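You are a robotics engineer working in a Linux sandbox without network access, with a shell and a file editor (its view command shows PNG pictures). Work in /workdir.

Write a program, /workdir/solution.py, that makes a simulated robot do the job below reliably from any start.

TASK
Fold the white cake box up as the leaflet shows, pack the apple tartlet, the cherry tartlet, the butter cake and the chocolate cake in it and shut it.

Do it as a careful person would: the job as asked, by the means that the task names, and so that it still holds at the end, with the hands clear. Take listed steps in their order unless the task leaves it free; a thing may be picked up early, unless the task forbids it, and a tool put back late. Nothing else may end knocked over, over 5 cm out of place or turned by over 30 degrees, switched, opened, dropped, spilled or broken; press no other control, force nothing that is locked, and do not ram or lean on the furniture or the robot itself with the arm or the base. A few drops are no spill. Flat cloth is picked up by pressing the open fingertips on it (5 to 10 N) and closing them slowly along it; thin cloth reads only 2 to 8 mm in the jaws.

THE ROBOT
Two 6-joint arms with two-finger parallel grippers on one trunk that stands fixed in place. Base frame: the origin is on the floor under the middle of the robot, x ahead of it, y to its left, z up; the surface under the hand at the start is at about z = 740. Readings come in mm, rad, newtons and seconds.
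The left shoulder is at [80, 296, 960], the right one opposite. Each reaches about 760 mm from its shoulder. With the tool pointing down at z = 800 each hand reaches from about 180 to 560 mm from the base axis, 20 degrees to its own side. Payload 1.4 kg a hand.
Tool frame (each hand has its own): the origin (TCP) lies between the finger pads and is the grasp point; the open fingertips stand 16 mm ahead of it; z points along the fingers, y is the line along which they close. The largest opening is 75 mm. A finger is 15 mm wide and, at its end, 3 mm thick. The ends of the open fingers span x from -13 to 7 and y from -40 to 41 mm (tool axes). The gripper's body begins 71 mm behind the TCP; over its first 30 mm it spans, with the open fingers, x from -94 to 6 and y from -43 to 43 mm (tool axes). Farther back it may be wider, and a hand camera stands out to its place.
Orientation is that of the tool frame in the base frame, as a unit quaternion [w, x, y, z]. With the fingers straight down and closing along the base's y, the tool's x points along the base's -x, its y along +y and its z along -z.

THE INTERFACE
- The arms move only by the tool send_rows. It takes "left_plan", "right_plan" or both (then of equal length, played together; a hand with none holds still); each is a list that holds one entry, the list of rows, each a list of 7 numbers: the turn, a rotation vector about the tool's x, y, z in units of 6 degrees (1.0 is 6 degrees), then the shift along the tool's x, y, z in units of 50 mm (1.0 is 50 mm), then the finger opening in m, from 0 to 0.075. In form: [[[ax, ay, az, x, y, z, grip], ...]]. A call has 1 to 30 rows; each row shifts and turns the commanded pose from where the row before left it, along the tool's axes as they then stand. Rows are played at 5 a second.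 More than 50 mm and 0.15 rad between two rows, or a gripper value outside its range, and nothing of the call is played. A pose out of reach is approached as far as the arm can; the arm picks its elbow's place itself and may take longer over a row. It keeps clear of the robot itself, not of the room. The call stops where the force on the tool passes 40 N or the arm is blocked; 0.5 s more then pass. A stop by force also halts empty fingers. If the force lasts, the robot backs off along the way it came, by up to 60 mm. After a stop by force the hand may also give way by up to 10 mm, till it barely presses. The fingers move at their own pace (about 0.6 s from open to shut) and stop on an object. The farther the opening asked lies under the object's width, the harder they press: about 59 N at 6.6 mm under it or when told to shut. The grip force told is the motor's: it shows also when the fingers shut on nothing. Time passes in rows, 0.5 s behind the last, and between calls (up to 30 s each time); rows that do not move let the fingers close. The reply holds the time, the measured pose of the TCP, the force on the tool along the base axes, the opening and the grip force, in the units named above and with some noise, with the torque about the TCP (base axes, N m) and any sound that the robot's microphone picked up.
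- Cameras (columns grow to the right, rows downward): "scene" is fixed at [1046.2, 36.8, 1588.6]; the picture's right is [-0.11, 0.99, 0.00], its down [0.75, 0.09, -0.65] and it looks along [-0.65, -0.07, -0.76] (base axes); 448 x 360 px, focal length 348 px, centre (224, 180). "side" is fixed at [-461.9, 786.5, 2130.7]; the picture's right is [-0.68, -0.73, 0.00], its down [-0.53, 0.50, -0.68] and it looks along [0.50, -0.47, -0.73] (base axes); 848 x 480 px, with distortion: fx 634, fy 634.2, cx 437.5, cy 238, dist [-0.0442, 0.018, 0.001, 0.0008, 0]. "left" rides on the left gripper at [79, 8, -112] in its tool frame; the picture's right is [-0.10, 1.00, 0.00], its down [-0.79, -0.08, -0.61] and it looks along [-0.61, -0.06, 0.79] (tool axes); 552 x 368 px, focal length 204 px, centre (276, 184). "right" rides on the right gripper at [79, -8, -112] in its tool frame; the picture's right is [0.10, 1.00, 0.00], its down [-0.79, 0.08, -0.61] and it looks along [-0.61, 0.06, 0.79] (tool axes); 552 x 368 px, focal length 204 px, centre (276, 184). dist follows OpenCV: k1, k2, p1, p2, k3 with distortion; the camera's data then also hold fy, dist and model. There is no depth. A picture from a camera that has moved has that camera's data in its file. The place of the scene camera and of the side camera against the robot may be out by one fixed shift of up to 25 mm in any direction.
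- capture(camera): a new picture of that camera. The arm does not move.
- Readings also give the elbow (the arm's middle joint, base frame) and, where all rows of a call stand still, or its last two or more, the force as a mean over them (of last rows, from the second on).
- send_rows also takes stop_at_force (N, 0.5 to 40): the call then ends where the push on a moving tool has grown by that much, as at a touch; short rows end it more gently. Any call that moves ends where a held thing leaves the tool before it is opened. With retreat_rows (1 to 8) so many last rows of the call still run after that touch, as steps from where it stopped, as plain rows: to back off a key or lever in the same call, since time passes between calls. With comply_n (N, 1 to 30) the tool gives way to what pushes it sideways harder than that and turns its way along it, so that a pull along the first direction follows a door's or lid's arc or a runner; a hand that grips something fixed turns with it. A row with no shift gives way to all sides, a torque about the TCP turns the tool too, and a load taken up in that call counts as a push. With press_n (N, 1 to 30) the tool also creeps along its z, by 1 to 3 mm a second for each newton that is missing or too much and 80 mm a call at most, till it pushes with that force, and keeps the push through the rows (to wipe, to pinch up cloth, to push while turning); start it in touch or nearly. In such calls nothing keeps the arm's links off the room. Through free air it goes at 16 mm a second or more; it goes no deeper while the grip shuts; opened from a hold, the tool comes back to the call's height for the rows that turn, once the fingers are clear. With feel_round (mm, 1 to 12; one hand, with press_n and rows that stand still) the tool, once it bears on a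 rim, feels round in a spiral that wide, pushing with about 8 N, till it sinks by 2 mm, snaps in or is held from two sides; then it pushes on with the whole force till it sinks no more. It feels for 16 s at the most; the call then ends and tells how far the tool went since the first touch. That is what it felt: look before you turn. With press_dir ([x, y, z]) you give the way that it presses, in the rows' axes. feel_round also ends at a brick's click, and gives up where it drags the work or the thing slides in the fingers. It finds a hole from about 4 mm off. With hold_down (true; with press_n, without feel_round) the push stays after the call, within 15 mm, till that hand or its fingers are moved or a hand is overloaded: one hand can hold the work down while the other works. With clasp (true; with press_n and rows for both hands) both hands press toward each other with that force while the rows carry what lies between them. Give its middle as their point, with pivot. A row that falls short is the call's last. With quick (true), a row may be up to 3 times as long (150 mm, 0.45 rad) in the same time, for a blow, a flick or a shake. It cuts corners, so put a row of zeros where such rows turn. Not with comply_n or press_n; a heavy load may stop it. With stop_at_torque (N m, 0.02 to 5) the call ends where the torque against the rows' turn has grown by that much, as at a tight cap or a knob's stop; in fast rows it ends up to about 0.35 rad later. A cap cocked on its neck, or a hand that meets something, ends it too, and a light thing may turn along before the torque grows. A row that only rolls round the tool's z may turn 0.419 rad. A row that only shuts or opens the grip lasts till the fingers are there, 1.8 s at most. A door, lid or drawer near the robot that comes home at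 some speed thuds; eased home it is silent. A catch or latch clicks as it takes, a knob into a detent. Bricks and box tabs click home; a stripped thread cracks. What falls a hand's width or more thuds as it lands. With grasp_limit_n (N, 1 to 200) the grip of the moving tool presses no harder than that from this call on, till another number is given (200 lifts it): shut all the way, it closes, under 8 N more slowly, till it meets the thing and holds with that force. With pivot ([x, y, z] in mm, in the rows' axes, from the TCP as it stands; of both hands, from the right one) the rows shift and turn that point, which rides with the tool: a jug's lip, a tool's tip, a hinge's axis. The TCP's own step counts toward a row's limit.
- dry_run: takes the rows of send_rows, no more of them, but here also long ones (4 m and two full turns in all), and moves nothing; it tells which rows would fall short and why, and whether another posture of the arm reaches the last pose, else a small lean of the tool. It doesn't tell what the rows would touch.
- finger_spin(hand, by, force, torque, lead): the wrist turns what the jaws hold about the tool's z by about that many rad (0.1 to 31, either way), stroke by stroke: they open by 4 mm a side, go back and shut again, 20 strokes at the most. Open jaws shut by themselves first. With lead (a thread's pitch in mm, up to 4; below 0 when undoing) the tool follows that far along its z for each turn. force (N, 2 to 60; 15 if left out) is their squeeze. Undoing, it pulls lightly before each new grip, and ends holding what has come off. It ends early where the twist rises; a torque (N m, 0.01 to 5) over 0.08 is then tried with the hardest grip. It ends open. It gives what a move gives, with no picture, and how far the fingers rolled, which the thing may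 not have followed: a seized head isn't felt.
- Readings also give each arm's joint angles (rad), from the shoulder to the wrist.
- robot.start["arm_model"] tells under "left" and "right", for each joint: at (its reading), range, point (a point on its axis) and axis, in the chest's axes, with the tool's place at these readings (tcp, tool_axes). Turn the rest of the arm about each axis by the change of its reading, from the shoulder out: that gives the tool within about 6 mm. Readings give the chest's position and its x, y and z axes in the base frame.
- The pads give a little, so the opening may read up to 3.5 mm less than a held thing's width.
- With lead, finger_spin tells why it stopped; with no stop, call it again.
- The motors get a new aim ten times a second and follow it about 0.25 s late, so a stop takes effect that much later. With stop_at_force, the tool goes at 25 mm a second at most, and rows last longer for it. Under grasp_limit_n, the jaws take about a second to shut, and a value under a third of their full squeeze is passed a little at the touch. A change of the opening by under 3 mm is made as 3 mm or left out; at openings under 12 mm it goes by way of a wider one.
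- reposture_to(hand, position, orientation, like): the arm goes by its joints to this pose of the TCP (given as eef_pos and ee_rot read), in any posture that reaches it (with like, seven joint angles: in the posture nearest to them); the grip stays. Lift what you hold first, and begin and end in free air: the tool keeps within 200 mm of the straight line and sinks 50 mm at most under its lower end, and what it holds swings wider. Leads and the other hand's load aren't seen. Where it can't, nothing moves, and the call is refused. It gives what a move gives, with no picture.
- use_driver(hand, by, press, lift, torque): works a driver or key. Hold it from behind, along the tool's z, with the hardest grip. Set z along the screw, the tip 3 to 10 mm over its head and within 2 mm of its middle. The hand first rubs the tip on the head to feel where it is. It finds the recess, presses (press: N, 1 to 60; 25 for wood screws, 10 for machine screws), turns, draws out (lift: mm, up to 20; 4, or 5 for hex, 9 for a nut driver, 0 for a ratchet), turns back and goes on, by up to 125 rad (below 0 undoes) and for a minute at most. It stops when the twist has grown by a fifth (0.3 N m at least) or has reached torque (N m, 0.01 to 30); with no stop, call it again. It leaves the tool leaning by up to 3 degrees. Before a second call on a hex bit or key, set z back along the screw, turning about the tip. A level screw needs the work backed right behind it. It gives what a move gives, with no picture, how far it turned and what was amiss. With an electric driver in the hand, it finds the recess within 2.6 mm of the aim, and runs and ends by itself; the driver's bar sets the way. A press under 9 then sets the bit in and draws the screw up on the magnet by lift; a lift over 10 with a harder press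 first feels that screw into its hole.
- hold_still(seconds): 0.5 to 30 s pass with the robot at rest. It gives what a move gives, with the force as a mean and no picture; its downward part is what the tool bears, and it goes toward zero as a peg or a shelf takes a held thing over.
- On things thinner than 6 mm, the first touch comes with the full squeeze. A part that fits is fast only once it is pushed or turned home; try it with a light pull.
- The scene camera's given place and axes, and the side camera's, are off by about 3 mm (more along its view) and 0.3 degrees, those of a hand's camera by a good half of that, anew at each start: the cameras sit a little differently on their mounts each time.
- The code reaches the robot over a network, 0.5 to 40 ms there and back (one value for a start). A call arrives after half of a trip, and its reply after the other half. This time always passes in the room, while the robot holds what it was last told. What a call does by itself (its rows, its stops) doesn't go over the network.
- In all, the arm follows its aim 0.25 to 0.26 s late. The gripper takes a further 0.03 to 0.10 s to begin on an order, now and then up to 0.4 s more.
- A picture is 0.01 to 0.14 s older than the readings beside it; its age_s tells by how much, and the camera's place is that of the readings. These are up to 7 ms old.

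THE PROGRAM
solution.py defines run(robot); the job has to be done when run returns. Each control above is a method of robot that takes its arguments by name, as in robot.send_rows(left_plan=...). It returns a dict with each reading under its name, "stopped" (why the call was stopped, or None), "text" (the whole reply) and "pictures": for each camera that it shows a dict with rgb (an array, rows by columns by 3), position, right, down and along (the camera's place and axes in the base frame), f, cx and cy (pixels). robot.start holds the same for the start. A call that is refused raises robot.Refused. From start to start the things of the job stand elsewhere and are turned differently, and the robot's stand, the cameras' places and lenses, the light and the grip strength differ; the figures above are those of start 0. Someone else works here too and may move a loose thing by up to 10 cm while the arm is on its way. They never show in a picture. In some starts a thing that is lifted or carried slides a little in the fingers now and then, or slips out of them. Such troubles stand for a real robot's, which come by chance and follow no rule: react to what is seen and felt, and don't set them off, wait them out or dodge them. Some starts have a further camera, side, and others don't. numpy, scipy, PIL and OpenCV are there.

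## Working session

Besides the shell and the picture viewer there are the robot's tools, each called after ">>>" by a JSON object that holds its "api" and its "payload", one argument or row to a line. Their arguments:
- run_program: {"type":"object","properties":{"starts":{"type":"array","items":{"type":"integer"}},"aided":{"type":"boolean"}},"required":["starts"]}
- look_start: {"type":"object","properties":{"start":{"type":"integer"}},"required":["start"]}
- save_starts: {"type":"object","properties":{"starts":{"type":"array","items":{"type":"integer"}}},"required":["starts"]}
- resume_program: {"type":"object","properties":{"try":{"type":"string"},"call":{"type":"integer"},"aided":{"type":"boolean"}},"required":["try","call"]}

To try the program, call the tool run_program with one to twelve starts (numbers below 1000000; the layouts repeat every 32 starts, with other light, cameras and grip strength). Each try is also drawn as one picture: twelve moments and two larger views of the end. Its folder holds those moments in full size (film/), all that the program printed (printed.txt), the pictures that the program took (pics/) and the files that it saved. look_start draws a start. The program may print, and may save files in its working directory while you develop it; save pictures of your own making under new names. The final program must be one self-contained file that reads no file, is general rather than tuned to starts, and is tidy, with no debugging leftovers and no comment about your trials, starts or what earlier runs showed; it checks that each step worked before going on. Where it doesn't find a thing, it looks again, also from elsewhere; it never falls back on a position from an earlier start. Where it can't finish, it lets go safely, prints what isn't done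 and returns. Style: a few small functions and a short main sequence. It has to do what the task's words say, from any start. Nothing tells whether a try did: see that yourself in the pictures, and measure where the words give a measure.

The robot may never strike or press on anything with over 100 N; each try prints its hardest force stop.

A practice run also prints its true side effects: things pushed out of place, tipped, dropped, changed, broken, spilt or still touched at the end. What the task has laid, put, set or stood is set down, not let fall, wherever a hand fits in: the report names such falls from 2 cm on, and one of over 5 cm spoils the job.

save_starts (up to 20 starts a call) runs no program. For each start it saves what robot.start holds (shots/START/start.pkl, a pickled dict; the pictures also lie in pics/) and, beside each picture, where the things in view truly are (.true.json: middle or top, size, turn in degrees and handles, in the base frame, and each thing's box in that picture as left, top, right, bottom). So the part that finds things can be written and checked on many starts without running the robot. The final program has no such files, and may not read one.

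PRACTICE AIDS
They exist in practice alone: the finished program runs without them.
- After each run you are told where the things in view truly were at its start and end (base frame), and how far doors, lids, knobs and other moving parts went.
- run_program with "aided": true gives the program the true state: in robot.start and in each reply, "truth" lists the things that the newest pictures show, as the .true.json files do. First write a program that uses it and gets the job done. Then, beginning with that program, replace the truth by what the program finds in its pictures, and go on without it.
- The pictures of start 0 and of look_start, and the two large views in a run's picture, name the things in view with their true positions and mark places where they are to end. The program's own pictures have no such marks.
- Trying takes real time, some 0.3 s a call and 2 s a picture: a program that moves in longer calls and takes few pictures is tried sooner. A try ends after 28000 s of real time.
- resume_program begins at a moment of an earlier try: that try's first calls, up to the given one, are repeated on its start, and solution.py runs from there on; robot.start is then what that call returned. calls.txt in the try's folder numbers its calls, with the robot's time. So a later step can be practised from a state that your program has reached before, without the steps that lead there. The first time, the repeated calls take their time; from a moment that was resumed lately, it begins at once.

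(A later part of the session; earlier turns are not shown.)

```bash
cd /workdir && cat src/d_vis.py src/e_rig.py
```

```text
def rim(outline, step=4.0):
    """Points along an outline, and its direction at each."""
    corners = np.c_[outline, np.zeros(len(outline))]
    sides = [(a, b, int(np.linalg.norm(b - a) / step)) for a, b in zip(corners, np.roll(corners, -1, 0))]
    return np.array([(a + (b - a) * (k + 0.5) / n, unit(b - a)) for a, b, n in sides for k in range(n)]).swapaxes(0, 1)


RIMS = {name: rim(panel[3]) for name, panel in PANELS.items()}
RIMS['floor'] = np.hstack([RIMS['floor'], *map(rim, SLOTS)])
CELL = 4.0
GRID = np.stack(np.meshgrid(np.arange(0, 1100, CELL), np.arange(-760, 760, CELL), [TABLE]), -1)[:, :, 0]


def blueness(rgb):
    return np.log((rgb[..., 2] + 8) / (rgb[..., 0] + 8))


def sample(image, uv, border=cv2.BORDER_REPLICATE):
    return cv2.remap(image, *np.moveaxis(uv, -1, 0).astype(np.float32), cv2.INTER_LINEAR, borderMode=border)


def grown(mask, by):
    """The mask grown by so many pixels, or shrunk if that is below 0."""
    disc = cv2.getStructuringElement(cv2.MORPH_ELLIPSE, (2 * abs(by) + 1,) * 2)
    return (cv2.dilate if by > 0 else cv2.erode)(mask.astype(np.uint8), disc) > 0


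def draw(shape, panels):
    """A mask of polygons, each given as rings in pixels."""
    mask = np.zeros(shape, np.uint8)
    for rings in panels:
        cv2.fillPoly(mask, [np.int32(8 * np.clip(ring, -2e4, 2e4)) for ring in rings], 1, shift=3)
    return mask


def faces(box, state):
    """Both faces and the middle of every panel, as rings of corners."""
    return [[apply(T, np.c_[ring, np.full(len(ring), z)]) for ring in [PANELS[name][3]] + SLOTS * (name == 'floor')]
            for name, T in panel_poses(box, state).items() for z in (-SKIN, 0, SKIN)]


class View:
    """A picture with its camera's pose, sorted by colour into the blue table and the white card."""

    def __init__(self, pic):
        self.pose = pose(pic['position'], square([pic['right'], pic['down'], pic['along']]).T)
        self.focus, self.centre = pic['f'], np.array([pic['cx'], pic['cy']]) - 0.5
        self.rgb = cv2.GaussianBlur(pic['rgb'].astype(np.float32), (0, 0), 0.7)
        self.shape, blue = self.rgb.shape[:2], blueness(self.rgb)
        self.tint = blue - np.median(np.r_[0.4, blue[(blue > 0.2) & (self.rgb[..., 2] > 70)]])
        self.table = (self.tint > -0.2) & (self.rgb[..., 2] > 60)
        self.card = (self.tint < -0.2) & (self.tint > -0.75) & (self.rgb.min(2) > 75)
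        self.evidence = 1.0 * self.card - self.table

    def pixels(self, points, camera=None):
        """Where points lie in the picture, for the camera's own pose or another."""
        d = apply(inv(self.pose if camera is None else camera), points)
        return self.focus * d[..., :2] / np.maximum(d[..., 2:], 5.0) + self.centre

    def at(self, layer, points=GRID):
        """A layer of the picture as seen at points in the room; 0 outside the picture."""
        return sample(layer.astype(np.float32), np.clip(self.pixels(points), -9, 9e3), cv2.BORDER_CONSTANT)

    def silhouette(self, box, state, camera=None):
        return draw(self.shape, [[self.pixels(ring, camera) for ring in rings] for rings in faces(box, state)])

    def belies(self, box, state, camera=None):
        """Whether the table shows where the box should be."""
        inside = grown(self.silhouette(box, state, camera), -4)
        return self.table[inside].sum() > 0.04 * self.card[inside].sum() + 60

    def telling(self, box, state, loose, camera):
        """How well a picture from that pose would show the loose panels move."""
        shapes = ([self.silhouette(box, {**state, name: state.get(name, 0) + by}, camera) for by in (-4, 4)] for name in loose)
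        return np.mean([np.sqrt(np.sum(a != b)) for a, b in shapes])

    def search(self, place, state, within):
        """The places within a distance of this one where the box's shape fits the picture best, the best first."""
        evidence, eye, found = self.at(self.evidence), self.pose[:3, 3], []
        cast = lambda P: (eye + (P - eye) * (eye[2] - TABLE) / np.maximum(eye[2] - P[:, 2:], 20))[:, :2]
        for yaw in range(-180, 180, 4):
            shape = draw((201, 201), [[(cast(ring) - place[:2]) / CELL + 100 for ring in rings] for rings in faces(on_table(*place[:2], yaw), state)[1::3]]) > 0
            inner, outer = shape & ~grown(shape, -6), grown(shape, 4) & ~shape
            fit = cv2.filter2D(evidence, -1, sum(k * part / (1 + part.sum()) for k, part in ((1, shape), (1, inner), (-2, outer))), borderType=cv2.BORDER_CONSTANT)
            fit -= 9 * (np.linalg.norm(GRID[..., :2] - place[:2], axis=-1) > within)
            found.append((fit.max(), *GRID.reshape(-1, 3)[fit.argmax(), :2], yaw))
        peaks = [f for k, f in enumerate(found) if f[0] >= max(found[(k + d) % len(found)][0] for d in range(-5, 6))]
        yield from (np.array(f[1:]) for f in sorted(peaks, reverse=True)[:2])

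    def cakes(self, around):
        """The warm-coloured discs of a cake's size near a point and at its height: how sure they are, how much green they have, and their places."""
        steps = np.arange(-80, 81) * 1.5
        grid = around + np.stack(np.meshgrid(steps, steps, [0]), -1)[:, :, 0]
        rgb = self.at(self.rgb, grid)
        slope = (cv2.Sobel(np.log(rgb + 12), -1, 1, 0) + 1j * cv2.Sobel(np.log(rgb + 12), -1, 0, 1)) ** 2
        edge, near = slope.sum(2) / (np.abs(slope).sum(2) + 0.3), steps[60:101] + 1j * steps[60:101, None]
        ring, disc = np.exp(2j * np.angle(near) - (np.abs(near) - 25) ** 2 / 4), np.abs(near) < 21
        over = lambda layer, kernel: cv2.filter2D(np.float32(layer), -1, kernel, borderType=cv2.BORDER_CONSTANT)
        fit = sum(over(part(edge), part(ring) / np.abs(ring).sum()) for part in (np.real, np.imag))
        warm, green = (over(layer, disc / disc.sum()) for layer in (rgb[..., 0] > 1.2 * rgb[..., 2], rgb[..., 1]))
        peaks = (fit > 0.36) & (warm > 0.6) & (fit == cv2.dilate(fit, np.ones((25, 25))))
        return list(zip(fit[peaks], green[peaks], grid[peaks]))

    def outline(self, camera, state):
        """The points of the panels' rims that lie on the box's silhouette: panel, places in it, outward directions in the picture."""
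        mask, found = 255 * self.silhouette(np.eye(4), state, camera), []
        for (name, T), face in itertools.product(panel_poses(np.eye(4), state).items(), (SKIN * Z, -SKIN * Z)):
            (P, along), C = RIMS[name], inv(T) @ camera
            uv, ahead, inward, behind = (self.pixels(P + face + d, C) for d in (0, along, np.cross(Z, along), -2 * face))
            out = (ahead - uv)[:, ::-1] * (1, -1) / (np.linalg.norm(ahead - uv, axis=1)[:, None] + 1e-9)
            out *= np.sign(np.sum(out * (uv - inward), 1))[:, None]
            ok = (apply(inv(C), P)[:, 2] > 30) & np.all((uv > 4) & (uv + 5 < self.shape[::-1]), 1) & (np.sum(out * (uv - behind), 1) >= 0)
            ok &= sample(mask, (uv + 2.2 * out)[None])[0] < 60
            if ok.any():
                found.append((name, P[ok] + face, out[ok]))
        return found

    def edges(self, uv, out, reach):
        """How far out from each point the best step from card to table lies, and whether there is one."""
        steps = np.arange(-reach - 3, reach + 3.01, 0.5)
        rgb = sample(self.rgb, uv[:, None] + out[:, None] * steps[:, None])
        inner, outer, slope = rgb[:, :-12], rgb[:, 12:], rgb[:, 5:-7, 0] - rgb[:, 7:-5, 0]
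        ok = (blueness(outer) - blueness(inner) > 0.15) & (inner[..., 0] > np.maximum(1.15 * outer[..., 0], 60))
        ok &= (outer[..., 2] > 0.25 * inner[..., 2]) & (inner[..., 2] > 0.75 * inner[..., 0])
        score = ok * slope * (1 - 0.5 * (steps[6:-6] / reach) ** 2)
        i, k = np.arange(len(uv)), np.clip(score.argmax(1), 1, score.shape[1] - 2)
        a, b, c = (slope[i, k + d] for d in (-1, 0, 1))
        return steps[6 + k] + np.clip(0.25 * (a - c) / np.minimum(a - 2 * b + c, -1e-3), -0.5, 0.5), score[i, k] > 6

    def fit(self, camera, cover, state, free, reaches):
        """Lay the model's outline on the picture's. Given are the camera's pose in the box's frame with its covariance, and
        the spreads of the angles to be measured. Returns the camera's nudge, its covariance, the new state and spreads, or None."""
        prior = np.diag(np.r_[np.zeros(6), 1 / np.square(list(free.values()))])
        prior[:6, :6] = np.linalg.inv(cover)
        guess = lambda x: (nudge(camera, x), {**state, **{name: state.get(name, 0) + by for name, by in zip(free, x[6:])}})

        def where(x):
            C, angles = guess(x)
            poses = panel_poses(inv(C), angles)
            return self.pixels(np.vstack([apply(poses[name], P) for name, P, _ in points]), np.eye(4))

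        x = np.zeros(len(prior))
        for reach in reaches:
            points = self.outline(*guess(x))
            if not points:
                return None
            out, uv, dx = np.vstack([p[2] for p in points]), where(x), 0 * x
            off, seen = self.edges(uv, out, reach)
            J = np.stack([np.sum((where(x + 0.05 * e) - uv) * out, 1) / 0.05 for e in np.eye(len(x))], 1)
            for k in range(8):
                weight = 0.5 * seen / (1 + ((off - J @ dx) / max(0.6, reach / (2 + k))) ** 2)
                H = (J.T * weight) @ J + prior
                dx = np.linalg.solve(H, (J.T * weight) @ off - prior @ x)
            x = x + dx
        good = np.sum(seen & (np.abs(off - J @ dx) < 1.2))
        self.stats = good, seen.sum(), len(seen)
        if good >= max(30, 0.7 * seen.sum(), 0.15 * len(seen)):
            cover = np.linalg.inv(H)
            return x[:6], cover[:6, :6], guess(x)[1], dict(zip(free, np.sqrt(np.diag(cover)[6:]).clip(1.2)))


def likeliest(views, box, state, loose):
    """The state with the loose panels at the angles that explain the pictures best. Panels that hang together are varied together."""
    worth = lambda s: sum(view.evidence[view.silhouette(box, s) > 0].sum() - 3 * sum(abs(s.get(n, 0) - state.get(n, 0)) for n in loose) for view in views)
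    best = state
    for names, step in [(pair, 10) for pair in zip(loose, loose[1:])] + [([name], 3) for name in loose]:
        best = max([best] + [{**best, **dict(zip(names, angles))} for angles in itertools.product(*(range(-40 * ('ear' in name), 111, step) for name in names))], key=worth)
    return best
NO_PUSH = np.zeros(3)
TOP = block(np.eye(4), (100, -2000, 600), (2000, 2000, TABLE))
AMPLE = 20.0
NEAR, FAR = (12, 8, 5, 3, 3), (24, 16, 10, 6, 4, 3)


class Rig:
    """Both arms, what is known of the box and of the things round it, and moves that keep clear of them."""

    def __init__(self, robot):
        self.robot = robot
        self.arms = [Arm(robot.start, name) for name in SIGN]
        self.place, self.angles, self.doubt = np.array([420.0, 0, 0]), {}, {}
        self.eyes = {arm: self.view(arm, robot.start) for arm in self.arms}
        self.table, self.tall, self.low = None, [], []
        self.cover = np.diag(np.r_[99, 99, 30, Arm.SPREAD, Arm.SPREAD] ** 2)
        self.holder, self.clicks, self.tries, self.lost = None, 0, 0, True
        self.random = np.random.default_rng(0)

    @property
    def box(self):
        return on_table(*self.place)

    def other(self, arm):
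        return self.arms[arm is self.arms[0]]

    def scene(self, without=(), box=None, **angles):
        """The box's panels as blocks, with some creases at other angles."""
        blocks = panel_blocks(self.box if box is None else box, {**self.angles, **angles})
        return blocks, blocks[[name not in without for name in BRICK_NAMES]]

    def margin(self, arm, q, width, scene, others=NO_LOAD, T=None):
        """How freely the arm stands at q, in mm; below 0 it cannot stand there."""
        fingers, hand, links, hull = arm.balls(q, width, T)
        things = [*STAND, *self.tall, *self.low]
        own = np.linalg.norm(hand[..., None, :3] - links[..., None, 4:, :3], axis=-1) - hand[..., 3:] - links[..., None, 4:, 3]
        return np.min([2.5 * arm.slack(q), room(hull[..., len(JAWS):, :], [TOP, *things, *scene[0]]) - 5, room(fingers, things) - 3,
                       4 * room(fingers, scene[1]), 4 * ((fingers[..., 2] - fingers[..., 3]).min(-1) - TABLE + 7),
                       own.min((-1, -2)) + 10, room(hull, STAND) - 10, apart(hull, others) - 15], 0)

    def body(self, arm, q=None):
        """The balls of an arm, both where it stands and where it is sent, or else at q."""
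        return arm.balls(np.array([arm.aim, arm.beyond] if q is None else q), 0)[3].reshape(-1, 4)

    def swept(self, option):
        """The balls of an option's arm at all its stations: where they are, and where they are sent to make their push."""
        arm, _, stations = option[:3]
        qs = arm.joints(np.array([station[0] for station in stations]))
        sent = [q + arm.give(q, station[3]) if station[3:] else q for q, station in zip(qs, stations)]
        return self.body(arm, np.array([qs, sent])).reshape(2, -1, 4)

    def ranked(self, options, others=NO_LOAD, least=0):
        """Those options (arm, cost, [(pose, opening, scene)], details) that have the least margin asked, with their scores, the best first.
        After failed tries the scores are partly drawn by lot, so that another way gets its turn."""
        options, groups = list(options), collections.defaultdict(list)
        margins = np.full(len(options), AMPLE)
        for k, (arm, _, stations, *_) in enumerate(options):
            for T, width, scene, *_ in stations[-1:] + stations[:-1]:
                groups[arm, width, id(scene)].append((k, T, scene))
        for (arm, width, _), group in groups.items():
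            if alive := [(k, T) for k, T, _ in group if margins[k] >= least]:
                ks, T = map(np.array, zip(*alive))
                q = arm.joints(T)
                margin = 2.5 * arm.slack(q)
                if (within := margin >= least).any():
                    margin[within] = self.margin(arm, q[within], width, group[0][2], others, T[within])
                np.minimum.at(margins, ks, margin)
        return sorted(((margin - option[1] - 4 * self.tries * self.random.random(), option) for margin, option in zip(margins, options) if margin >= least), key=lambda pair: -pair[0])

    def hear(self, reply):
        self.clicks += str(reply.get('heard')).count('click')
        for arm in self.arms:
            arm.hear(reply)

    def wait(self, seconds):
        self.hear(self.robot.hold_still(seconds=seconds))

    def play(self, plans, **options):
        """Run each arm in plans through its steps (joint angles, opening, push); tell whether all were played."""
        while all(plans.values()):
            sent, rows = {arm: [(arm.sent, arm.aim)] for arm in plans}, {arm: [] for arm in plans}
            for arm, steps in plans.items():
                for step in steps[:30]:
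                    rows[arm].append(arm.row(*step))
                    sent[arm].append((arm.sent, arm.aim))
            self.reply = self.robot.send_rows(**{arm.name + '_plan': [rows[arm]] for arm in plans}, **options)
            self.hear(self.reply)
            short = re.search(r'row (\d+).*short by ([\d.]+) mm', ' '.join(str(self.reply[key]) for key in self.reply if 'out of reach' in key))
            done = 30
            if self.reply['stopped']:
                log('STOP', self.reply['stopped'])
                for arm in plans:
                    arm.rebase()
                slid = re.search(r'row (\d+).*left the tool', self.reply['stopped'])
                if slid and len(arm.load):
                    arm.load = NO_LOAD
                    return False
                if not slid:
                    return False
                done = int(slid[1]) - 1
            elif short:
                log('SHORT', short[0])
                for arm in plans:
                    (before, arm.aim), (after, _) = sent[arm][int(short[1]) - 1:][:2]
                    step = gap(before, after)
                    arm.sent = nudge(before, step * max(0, 1 - float(short[2]) / (np.linalg.norm(step[:3]) + 0.1)))
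                return False
            plans = {arm: steps[done:] for arm, steps in plans.items()}
        return True

    def together(self, moves, **options):
        """Move each arm in moves through its (poses, openings, pushes)."""
        plans = {arm: list(zip(arm.joints(np.array(poses)), np.broadcast_to(arm.grip if grip is None else grip, len(poses)), np.broadcast_to(push, (len(poses), 3))))
                 for arm, (poses, grip, push) in moves.items()}
        if not self.play(plans, **options):
            raise Trouble('an arm was stopped')

    def move(self, arm, poses, grip=None, push=NO_PUSH, **options):
        self.together({arm: (poses, grip, push)}, **options)

    def go(self, arm, T, grip=None, push=NO_PUSH, step=15.0, **options):
        self.move(arm, line(arm.true(arm.aim), T, step), grip, push, **options)

    def route(self, arm, goal, width):
        """Joint angles along a free way to the goal: straight if possible, else by way of higher places."""
        scene, others, ends = self.scene(), self.body(self.other(arm)), np.array([arm.aim, goal])
        places, leeway = arm.true(ends)[:, :3, 3], np.minimum(self.margin(arm, ends, width, scene, others), 15) - 2

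        def leg(a, b):
            n = int(max(np.abs(b - a).max() / 0.12, np.abs(b - a)[:5].sum() / 0.16, np.abs(b - a)[:3].sum() / 0.075)) + 1
            return np.r_[np.linspace(a, b, n + 1)[1:], [b]]

        def via(q, reach):
            T = pose(self.random.normal([-0.2 * reach, 0, reach], reach / 3)) @ arm.true(q)
            return arm.joints(nudge(T, np.r_[0, 0, 0, self.random.normal(0, reach / 8, 3)]))

        for attempt in range(300):
            a, b = (via(q, self.random.uniform(40, 90 + attempt % 150 * 3)) for q in ends)
            stops = np.array([arm.aim, *([], [b], [a], [a, b])[min(attempt, 3)], goal])
            if arm.slack(stops[1:-1]).min(initial=9) > 3:
                qs = np.vstack([leg(*pair) for pair in zip(stops, stops[1:])])
                wanted = np.minimum((leeway + 0.2 * cdist(arm.true(qs)[:, :3, 3], places)).min(1), 2.5 * arm.slack(qs) - 0.1)
                if np.all(self.margin(arm, qs, width, scene, others) >= np.minimum(wanted, 35 if attempt < 150 else 10)):
                    return qs
        raise Trouble(f'no free way for the {arm.name} arm')

    def travel(self, arm, T, grip=None):
        grip = arm.grip if grip is None else grip
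        if not self.play({arm: [(q, grip, NO_PUSH) for q in self.route(arm, arm.joints(T), grip)]}):
            raise Trouble(f'the {arm.name} arm was stopped on its way')
        if arm.settle():
            log('RESYNC', arm.name, np.degrees(arm.q - arm.aim))
            self.play({arm: [(arm.aim, grip, NO_PUSH)] * 2})

    def park(self, arm):
        home = tool_at([270, -300 * SIGN[arm.name], TABLE + 190], DOWN)
        if np.abs(arm.joints(home) - arm.aim).max() > 0.05:
            self.travel(arm, home)

    def make_room(self, arm):
        """Park an arm; if the other is in its way, that one first."""
        try:
            self.park(arm)
        except Trouble:
            self.park(self.other(arm))
            self.park(arm)

    def clear(self):
        for arm in self.arms:
            self.make_room(arm)

    def view(self, arm, reply):
        """A view from a hand's camera, placed where that truly is."""
        view = View(reply['pictures'][arm.name]); self.last = view
        view.arm, view.mount, view.pic = arm, inv(arm.read) @ view.pose, reply['pictures'][arm.name]
        arm.errors[25:] = 0
        view.pose = nudge(arm.true() @ view.mount, arm.errors[19:25])
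        return view

    def snap(self, arm):
        reply = self.robot.capture(camera=arm.name)
        self.truth = reply.get('truth')
        return self.view(arm, reply)

    def expect(self, angles, doubt):
        """Take creases to stand at these angles, give or take so many degrees."""
        self.angles = {**self.angles, **angles}
        self.doubt.update(dict.fromkeys(angles, doubt))

    def match(self, view, place, drift, reaches):
        """Fit the box to a view, and learn from that where the box, its panels and the arm are. Tells whether it fitted."""
        arm, n, cover = view.arm, len(Arm.SPREAD), self.cover.copy()
        own = np.arange(n) + 3 + n * self.arms.index(arm)
        cover[own[25:]] = cover[:, own[25:]] = 0
        cover[own[25:], own[25:]] = Arm.SPREAD[25:] ** 2
        cover[:3, :3] += np.diag(np.square([drift[0], drift[0], drift[1]]))
        camera = lambda x: inv(on_table(*x[:3])) @ nudge(arm.true(x=x[own]) @ view.mount, x[own[19:25]])
        x = np.r_[place, self.arms[0].errors, self.arms[1].errors]
        C, J = camera(x), np.zeros((6, len(x)))
        for i in (0, 1, 2, *own):
            J[:, i] = gap(C, camera(x + 0.01 * (np.arange(len(x)) == i))) / 0.01
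        S = J @ cover @ J.T
        fit = view.fit(C, S, self.angles, self.doubt, reaches)
        record(self, view, C, S, self.doubt, fit)
        if not fit or view.belies(inv(nudge(C, fit[0])), fit[2], np.eye(4)):
            return False
        shift, spread, self.angles, self.doubt = fit
        K = cover @ J.T @ np.linalg.inv(S)
        x += K @ shift
        x += K @ gap(camera(x), nudge(C, shift))
        self.cover = cover - K @ (S - spread) @ K.T
        self.place, self.arms[0].errors, self.arms[1].errors = x[:3], x[3:3 + n], x[3 + n:]
        view.pose = self.box @ camera(x)
        return True

    def look(self, arm, drift=(0.5, 0.2)):
        """Check the box from where the hand is. It may have moved by about so many mm and degrees."""
        view = self.snap(arm)
        if not self.match(view, self.place, drift, NEAR) and view.belies(self.box, self.angles):
            raise Trouble('the box is not as expected')

    def search(self, arm, loose, earlier):
        """Find the box wherever it is in the hand's picture, and, with the earlier views, how its loose panels stand."""
        view, angles, known = self.snap(arm), self.angles, self.table is not None
        self.doubt.update({name: min(8, 3 * self.doubt[name]) if earlier else 8 for name in loose})
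        for place in itertools.chain([self.place] * known, view.search(self.place, angles, 170 if known else 400)):
            self.angles = likeliest([*earlier, view], on_table(*place), angles, loose)
            if self.match(view, place, (5, 2) if place is self.place else (60, 15), FAR):
                return view
        self.angles = angles
```

```bash
cd /workdir && cat src/f_find.py src/g_plan.py
```

```text
def viewing(rig, arm, target, distance, yaw):
    """Ways to look at a point from that far, with the hand turned by about yaw from the way to its base."""
    sight, scene = turn(Y, -14) @ Z, rig.scene()
    for lean, more, extra in itertools.product(range(0, 51, 10), (0, -20, 20), (0, 50, 100)):
        R = arm.leaning(target, lean, yaw + more)
        yield arm, lean / 5 + abs(more) / 10 + extra / 20, [(tool_at(target, R, HAND[0, :3] + (distance + extra) * sight), 75, scene)]


def face(rig, arm, target, distance, yaw=0):
    """Turn a hand's camera on a point of the table, if there is a way."""
    best = rig.ranked(viewing(rig, arm, np.r_[target[:2], TABLE], distance, yaw), rig.body(rig.other(arm)))
    if best:
        rig.travel(arm, best[0][1][2][0][0], 75)
    return bool(best)


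def sight(rig, arm, loose, earlier):
    """A view of the whole box. If the box is not found, the hand looks from other places."""
    for shift, yaw in (((0, 0), 0), ((0, 0), 40), ((0, 160), -20), ((0, -160), 20), ((120, 0), -40)):
        view = face(rig, arm, rig.place[:2] + shift, 320, yaw) and rig.search(arm, loose, earlier)
        if view:
            return view
    raise Trouble('the box is not to be seen')


def inspect(rig, *loose):
    """Measure panels from where they stand out best against the table, till the first of them is known well."""
    middle, options, views = apply(rig.box, [0, np.mean([np.mean(PANELS[name][3], 0)[1] for name in loose]) / 2, 0]), [], []
    for arm, x, y in itertools.product(rig.arms, (-90, 0, 90), (-90, 0, 90)):
        eye = rig.eyes[arm]
        for _, (_, _, ((T, *_),)) in rig.ranked(viewing(rig, arm, middle + (x, y, 0), 220, 0), least=5)[:1]:
            options.append((eye.telling(rig.box, rig.angles, loose, T @ eye.mount), arm, T))
    for _ in range(3):
        _, arm, T = max(options, key=lambda option: option[0])
        log('  inspect', arm.name, max(o[0] for o in options))
        rig.make_room(rig.other(arm))
        rig.travel(arm, T, 75)
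        views += filter(None, [rig.search(arm, loose, views)])
        if views and rig.doubt[loose[0]] < 2.5:
            return
        options = [option for option in options if np.linalg.norm((option[2] - T)[:, 3]) > 110] or options
    raise Trouble(f'the {loose[0]} is not to be seen')


def chart(rig, views):
    """Map the table and what stands on it: that is wherever no view shows the table or the box."""
    free = sum(view.at(grown(grown(view.table, -1), 1) | grown(view.silhouette(rig.box, rig.angles), 3)) for view in views) > 0.5
    outlines = lambda mask: [np.float32(CELL * ring[:, 0] + GRID[0, 0, :2]) for ring in cv2.findContours(np.uint8(mask), cv2.RETR_EXTERNAL, cv2.CHAIN_APPROX_SIMPLE)[0]]
    first = rig.table is None
    if first:
        rig.table = cv2.convexHull(max(outlines(grown(free, -4)), key=cv2.contourArea))[:, 0]
    taken = draw(free.shape, [[(rig.table - GRID[0, 0, :2]) / CELL]]) & ~free
    warm = sum(view.at((view.tint < -0.95) & (view.rgb[..., 0] > 70)) for view in views) > 0.5
    rig.low = []
    for ring in outlines(grown(grown(taken, -4), 4)):
        centre, size, yaw = cv2.minAreaRect(ring)
        if np.prod(size) < 5e4 and warm[draw(free.shape, [[(ring - GRID[0, 0, :2]) / CELL]]) > 0].mean() > 0.2:
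            rig.low.append(block(on_table(*centre, yaw), np.r_[size, 0] / -2 - (3, 3, 0), np.r_[size, 56] / 2 + (3, 3, 0)))
        elif first and np.prod(size) > 2e4:
            corners = cv2.approxPolyDP(ring, 12, True)[:, 0]
            walls = [block(on_table(*a, np.degrees(np.arctan2(*(b - a)[::-1]))), (0, -5, 0), (np.linalg.norm(b - a), 5, 300)) for a, b in zip(corners, np.roll(corners, -1, 0))]
            rig.tall += [wall for wall in walls if room(np.array([[350, y, TABLE, 0] for y in (-150, 0, 150)]), wall) < 450]


def survey(rig, loose=()):
    """Find the box and chart the table. The first time, more views also teach how the arms differ from their readings."""
    rig.clear()
    views, loose = [], () if rig.table is None else loose
    for arm in rig.arms:
        views.append(sight(rig, arm, loose, views))
        beside = (470, -320 * SIGN[arm.name])
        for target, distance, yaw in [(rig.place, 220, 55), (rig.place, 220, -55)] * (rig.table is None) + [(beside, 340, 0)]:
            if face(rig, arm, target, distance, yaw):
                views.append(rig.snap(arm))
                rig.match(views[-1], rig.place, (0.5, 0.2), FAR if rig.table is None else NEAR)
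        rig.park(arm)
        views.append(rig.snap(arm))
    chart(rig, views)
    rig.lost = False
    note_views(rig, views)


def spot_cakes(rig):
    """Look into the box and at the low things, if need be from more sides. Returns the cakes' tops: those on the left first, and there the lighter."""
    found, places = [], [np.r_[rig.place[:2], TABLE + 21]] + [np.r_[-b[:, 3] @ b[:, :2], TABLE + 26] for b in rig.low]
    for yaw in (0, 60, -60):
        for place in places:
            arm = rig.arms[int(place[1] > 0)]
            rig.make_room(rig.other(arm))
            if face(rig, arm, place, 250, yaw):
                found += rig.snap(arm).cakes(place); note_cake(rig, rig.last, place)
        cakes = []
        for sure, green, top in sorted(found, key=lambda cake: -cake[0]):
            if sure > 0.42 and all(np.linalg.norm(top - other) > 42 for *_, other in cakes):
                cakes.append((top[1] < rig.place[1], -green, top))
        log('cakes seen', *[(round(float(f[0]), 2), f[2][:2].round()) for f in found])
        if len(cakes) >= 4:
            return [top for *_, top in sorted(cakes[:4], key=lambda cake: cake[:2])]
    raise Trouble('not all four cakes are to be seen')




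STRADDLE = 34.0
KEEPS = 0.59  # The part of its greatest bend that a crease keeps.
DOUBLE = 'front', 'top', 'inner', 'right front ear', 'left front ear'


def facing(normal, along, lean, flip):
    """A tool orientation that closes along normal and points along the other direction, leaned round normal."""
    y = flip * unit(normal)
    z = turn(unit(normal), lean) @ unit(along - y * (y @ along))
    return np.c_[np.cross(y, z), y, z]


def first(ranking):
    return ranking[0][1] if ranking else None


def steer(rig, arm, rows):
    """Play rows of a pose and a push, both in the box's frame, and perhaps an opening."""
    poses, pushes, *widths = zip(*rows)
    rig.move(arm, [rig.box @ T for T in poses], *widths, push=np.array(pushes) @ rig.box[:3, :3].T)


def pressing(rig, spots, force, option):
    """Ways for the other hand's shut fingers to hold the box down at one of the spots, well away from what the option raises."""
    arm, blocks = rig.other(option[0]), np.unique(np.vstack([station[2][0] for station in option[2][::2]]), axis=0)
    wide, now = blocks.copy(), rig.scene()
    wide[np.abs(wide[:, 2, 2]) < 0.97, :, 4] += 7
    scene, places = (blocks, wide), apply(rig.box, np.c_[spots, np.full(len(spots), 3)])
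    turns = [(lean, arm.leaning(places.mean(0), lean, yaw, way)) for lean in (0, 20, 35) for way in (0, -35, 35, -70, 70)[:1 + lean] for yaw in range(-90, 91, 45)]
    leans, poses = map(np.array, zip(*((lean, tool_at(place + 5 * abs(R[2, 0]) * Z, R)) for place in places for lean, R in turns)))
    for lean, T, able in zip(leans, poses, np.minimum(force, arm.strength(arm.joints(poses), -Z))):
        if able > 0.75 * force:
            yield arm, lean / 20 + force - able, [(pose(45 * Z) @ T, 0, now), (pose(6 * Z) @ T, 0, scene, -able * Z)], inv(rig.box) @ T, able


def best_pair(rig, options, holds, least, misfit=lambda option, hold: 0):
    """The best option for one hand that leaves room for one of the holds of the other, and that hold."""
    best, top, known, swept = None, -np.inf, {}, {}
    for score, option in rig.ranked(options, least=least)[:16]:
        arm, own = option[0], rig.swept(option)
        if arm not in known:
            known[arm] = rig.ranked((hold for hold in holds(option) if hold[0] is not arm), least=least)
        for other, hold in known[arm]:
            bound, cost = min(score, other - option[1]) - misfit(option, hold), option[1] + hold[1] + misfit(option, hold)
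            if bound > top + 1:
                if id(hold) not in swept:
                    swept[id(hold)] = rig.swept(hold)
                balls, sent = swept[id(hold)]
                margin = apart(balls, own[0]) - 15
                if margin >= least and min(bound, margin - cost) > top and min(apart(sent, own[1]), room(sent, STAND)) > 18:
                    best, top = (option, hold), min(bound, margin - cost)
    return best


def let_go(rig):
    """Lift the hand that holds the box down."""
    arm, rig.holder = rig.holder, None
    if arm:
        rig.go(arm, arm.true(arm.aim))
        rig.go(arm, pose(45 * Z) @ arm.true(arm.aim))


def held_down(rig, what, ways, spots, force, wishes, states=(), crease=NO_PUSH):
    """Pick one of the ways to do a step, and let the other hand hold the box down at one of the spots.
    A push square to a crease would turn the box unless the hold is in line with it."""
    holds = functools.partial(pressing, rig, spots, force)
    misfit = lambda *pair: abs(np.subtract(*(apply(way[2][-1][0], TIP) for way in pair)) @ rig.box[:3, :3] @ crease) / 6
    option, (holder, _, _, G, force) = arrange(rig, what, lambda least: best_pair(rig, ways(), holds, least, misfit), wishes, states)
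    rig.make_room(option[0])
    rig.travel(holder, pose(45 * Z) @ rig.box @ G, 0)
    rig.look(holder)
    rig.holder = holder
    steer(rig, holder, [(pose(up * Z) @ G, NO_PUSH) for up in (35, 25, 16, 9, 4, 1, 0)] + [(G, -part * force * Z) for part in (0.1, 0.25, 0.45, 0.65, 0.85, 1)])
    return option


def pinching(rig, panel, spots, leans, states, now=None, width=STRADDLE):
    """Ways to pinch a panel and follow it through the states. Shutting the fingers twists it to the first of them."""
    now, words = now or rig.angles, panel.split()
    ahead, parts = abs(states[0].get(panel, 0) - now.get(panel, 0)), DOUBLE if panel == 'front' else [panel]
    mirror = [SIGN.get(words[0], 1), -1 if 'front' in words else 1, 1]
    picks = [states[k] for k in np.unique(np.linspace(0, len(states) - 1, 6).astype(int))]
    frames = [(panel_poses(rig.box, state)[panel], rig.scene(parts, **state)) for state in picks]
    now, scene = panel_poses(rig.box, now)[panel], rig.scene(parts, **now)
    square_on, width = np.cross(PANELS[panel][2], Z), width + 0.5 * ahead
    for spot, lean, flip in itertools.product(spots, leans, (1, -1)):
        spot = np.r_[spot, 0][:3] * mirror
        G = tool_at(spot, facing(Z, square_on, lean, flip))
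        T = tool_at(apply(now, spot), (frames[0][0] @ G)[:3, :3])
        stations = [(backed(T, by), width, scene) for by in (45, 0)] + [(P @ G, 3, scene) for P, scene in frames]
        for arm in rig.arms:
            yield arm, ahead / 8, stations, panel, G, states


def pinch(rig, grasp, look=True):
    """Come up to a panel, look where it is, and shut the fingers on it."""
    arm, _, stations, panel, G, states = grasp
    rig.travel(arm, *stations[0][:2])
    if look:
        rig.look(arm)
    spot = apply(panel_poses(rig.box, rig.angles)[panel] @ G, TIP)
    twisted = {**rig.angles, panel: max(rig.angles.get(panel, 0), states[0].get(panel, 0))}
    end = panel_poses(rig.box, twisted)[panel] @ G
    T = tool_at(spot, end[:3, :3])
    shut = line(T, end, 6)
    rig.move(arm, line(arm.true(arm.aim), backed(T, 35)) + line(backed(T, 35), T, 8))
    rig.move(arm, shut + shut[-1:] * 3, np.r_[np.linspace(arm.grip, 14, len(shut)), 0, 0, 0]); peek(rig, 'pinched', arm)
    if arm.width < 1:
        raise Trouble(f'missed the {panel}')
    rig.angles, arm.bite = twisted, inv(panel_poses(rig.box, twisted)[panel]) @ arm.true()


def follow(rig, grasp, *stops, push=NO_PUSH, helper=None):
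    """Take the pinched panel through the stops. A push given as a number is square to the lid."""
    states = sweep(rig.angles, *stops)
    frames = [panel_poses(rig.box, state) for state in states]
    push = np.array([push * F['lid'][:3, 2] for F in frames]) if np.isscalar(push) else push
    rig.together({way[0]: ([F[way[3]] @ way[4] for F in frames], None, force) for way, force in ((grasp, push), (helper, -0.5 * push - 2 * Z)) if way})
    rig.angles = states[-1]


def carried(rig, grasp):
    """Update the box's place and pitch from where the hand that pinches it has got to."""
    arm, _, _, panel, _, _ = grasp
    poses = panel_poses(rig.box, rig.angles)
    floor = arm.true() @ inv(arm.bite) @ inv(poses[panel]) @ poses['floor']
    yaw = np.degrees(np.arctan2(floor[1, 0], floor[0, 0]))
    rig.place = np.r_[(apply(floor, -74 * Y) + turn(Z, yaw) @ (74 * Y))[:2], rig.place[2] + wrap(yaw - rig.place[2])]
    pitched = {'pitch': np.degrees(np.arcsin(floor[2, 1]))} if rig.angles.get('pitch') else {}
    rig.angles = {name: a for name, a in rig.angles.items() if name not in MOVES} | pitched


def release(rig, arm, width=STRADDLE, **options):
    T = arm.true(arm.aim)
    rig.move(arm, [T] * 2 + line(T, backed(T, 45)), width, **options)


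PLACES = np.array(list(itertools.product(range(280, 561, 20), range(-200, 201, 25), range(-180, 180, 10))), float)


def stretched(places):
    """Places (x, y, yaw) as points that lie as far apart as the box has to move between them."""
    x, y, yaw = np.transpose(places)
    return np.c_[x, y, 130 * np.cos(np.radians(yaw)), 130 * np.sin(np.radians(yaw))]


def contour(state):
    """Points along the rims of all panels, as balls in the box's frame."""
    points = np.vstack([apply(T, RIMS[name][0][::3]) for name, T in panel_poses(np.eye(4), state).items()])
    return np.c_[points, np.zeros(len(points))]


def free(rig, places):
    """At which places the blank lies well on the table and clear of the things round it. Near its own place it may be as close to them as now."""
    balls, things, places = contour(rig.angles), [*STAND, *rig.tall, *rig.low], np.r_[[rig.place], places]
    gaps = np.array([min(room(moved(on_table(*place), balls), things), cv2.pointPolygonTest(rig.table, place[:2], True) - 45) for place in places])
    return (gaps > np.minimum(12, gaps[0] - 2 + 0.1 * cdist(stretched(places), stretched(places[:1]))[:, 0]))[1:]


def handles(rig):
    return [side for side in SIDES if rig.angles.get(side, 0) > 60]


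def way_to(rig, wishes, good):
    """A chain of free places back to the box's own from one that is good, sought near those wished for and their mirror images."""
    places = PLACES if handles(rig) else np.unique(PLACES * (1, 1, 0), axis=0) + (0, 0, rig.place[2])
    places = np.r_[[rig.place], places[free(rig, places)]]
    points, wishes = stretched(places), stretched(wishes + [(x, -y, -180 - yaw) for x, y, yaw in wishes])
    far, before = dijkstra(KDTree(points).sparse_distance_matrix(KDTree(points), 42), indices=0, return_predecessors=True)
    order = np.argsort(0.15 * far + cdist(points, wishes, 'seuclidean', V=(1, 3, 1, 1)).min(1))
    try:
        for k in [k for k in order if 0 < far[k] < np.inf][:400]:
            rig.place = places[k]
            if good():
                return places[list(itertools.takewhile(bool, itertools.accumulate(before, lambda k, _: before[k], initial=k)))]
    finally:
        rig.place = places[0]
    raise Trouble('no good place for the box')


def shifted(rig, place):
    dx, dy = (inv(rig.box) @ on_table(*place))[:2, 3]
    return {'dx': dx, 'dy': dy, 'spin': wrap(place[2] - rig.place[2])}


def dragging(rig, states):
    """Ways to take a side along through the states and to let it go."""
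    for side in handles(rig):
        for arm, cost, stations, *rest in pinching(rig, side, [(116, y) for y in (-35, 0, 35)], range(-40, 41, 10), states):
            yield arm, cost, stations + [(backed(stations[-1][0], 35), *stations[-1][1:])], *rest


def drag(rig, grasp, goal):
    pinch(rig, grasp)
    follow(rig, grasp, shifted(rig, goal))
    carried(rig, grasp)
    release(rig, grasp[0])
    rig.look(grasp[0], (4, 2)); peek(rig, 'moved', grasp[0])


def sliding(rig, states):
    """Ways for the open fingertips to lie on the middle of the flat blank while it goes through the states."""
    ends, scene = [apply(panel_poses(rig.box, state)['floor'], [0, 40, SKIN]) for state in (states[0], states[-1])], rig.scene(PANELS)
    for arm, lean, yaw in itertools.product(rig.arms, (0, 10, 20, 30, 40), (0, -30, 30)):
        R = arm.leaning(ends[0], lean, yaw, yaw)
        yield arm, lean / 10, [(tool_at(end + (up + 5 * abs(R[2, 0])) * Z, R), 70, scene) for end in ends for up in (45, 0)]


def slide(rig, option, goal):
    arm, _, ((above, *_), (start, *_), (away, *_), (end, *_)) = option
    rig.travel(arm, above, 70)
    rig.look(arm)
    rig.go(arm, start, step=7)
    rig.move(arm, [start] * 4, push=np.outer((3, 6, 10, 14), -Z))
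    rig.go(arm, end, push=5 * unit((end - start)[:3, 3]) - 14 * Z, step=5); peek(rig, 'slid', arm)
    rig.go(arm, end)
    rig.go(arm, away)
    rig.place = goal
    sight(rig, arm, (), [])


def shift(rig, chain):
    """Move the box straight to the first place of the chain that it can be brought to. Returns the places before that."""
    ways, move = (dragging, drag) if handles(rig) else (sliding, slide)
    for n, goal in enumerate(chain):
        states = sweep(rig.angles, shifted(rig, goal))
        if free(rig, np.linspace(rig.place, np.r_[goal[:2], rig.place[2] + states[-1]['spin']], len(states))).all() and (way := first(rig.ranked(ways(rig, states)))):
            log('plan move', rig.place.round(), goal)
            rig.make_room(rig.other(way[0]))
            move(rig, way, goal)
            return chain[:n]
    raise Trouble('no way to move the box')


def arrange(rig, what, plan, wishes, states=()):
    """The plan for a step, after moving the box if there is none where it is now, or no room for the states that it goes through.
    A plan is asked for with the least margin that it must have."""
    swept = np.vstack([NO_LOAD] + [contour({**rig.angles, **state}) for state in states[::3]])
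    roomy = lambda least: room(moved(rig.box, swept[swept[:, 2] > 20]), [*STAND, *rig.tall]) > 10 + 2 * least
    for now, there in ((0, 2), (-2, 4), (-3, 6)):
        if found := roomy(now) and plan(now):
            log('plan', what, *[(o[0].name, round(o[1], 1)) for o in ([found] if isinstance(found[0], Arm) else found) if len(o) > 3])
            return found
        chain = way_to(rig, wishes, lambda: roomy(there) and plan(there))
        while len(chain):
            chain = shift(rig, chain)
    raise Trouble(f'no way to {what}')
```

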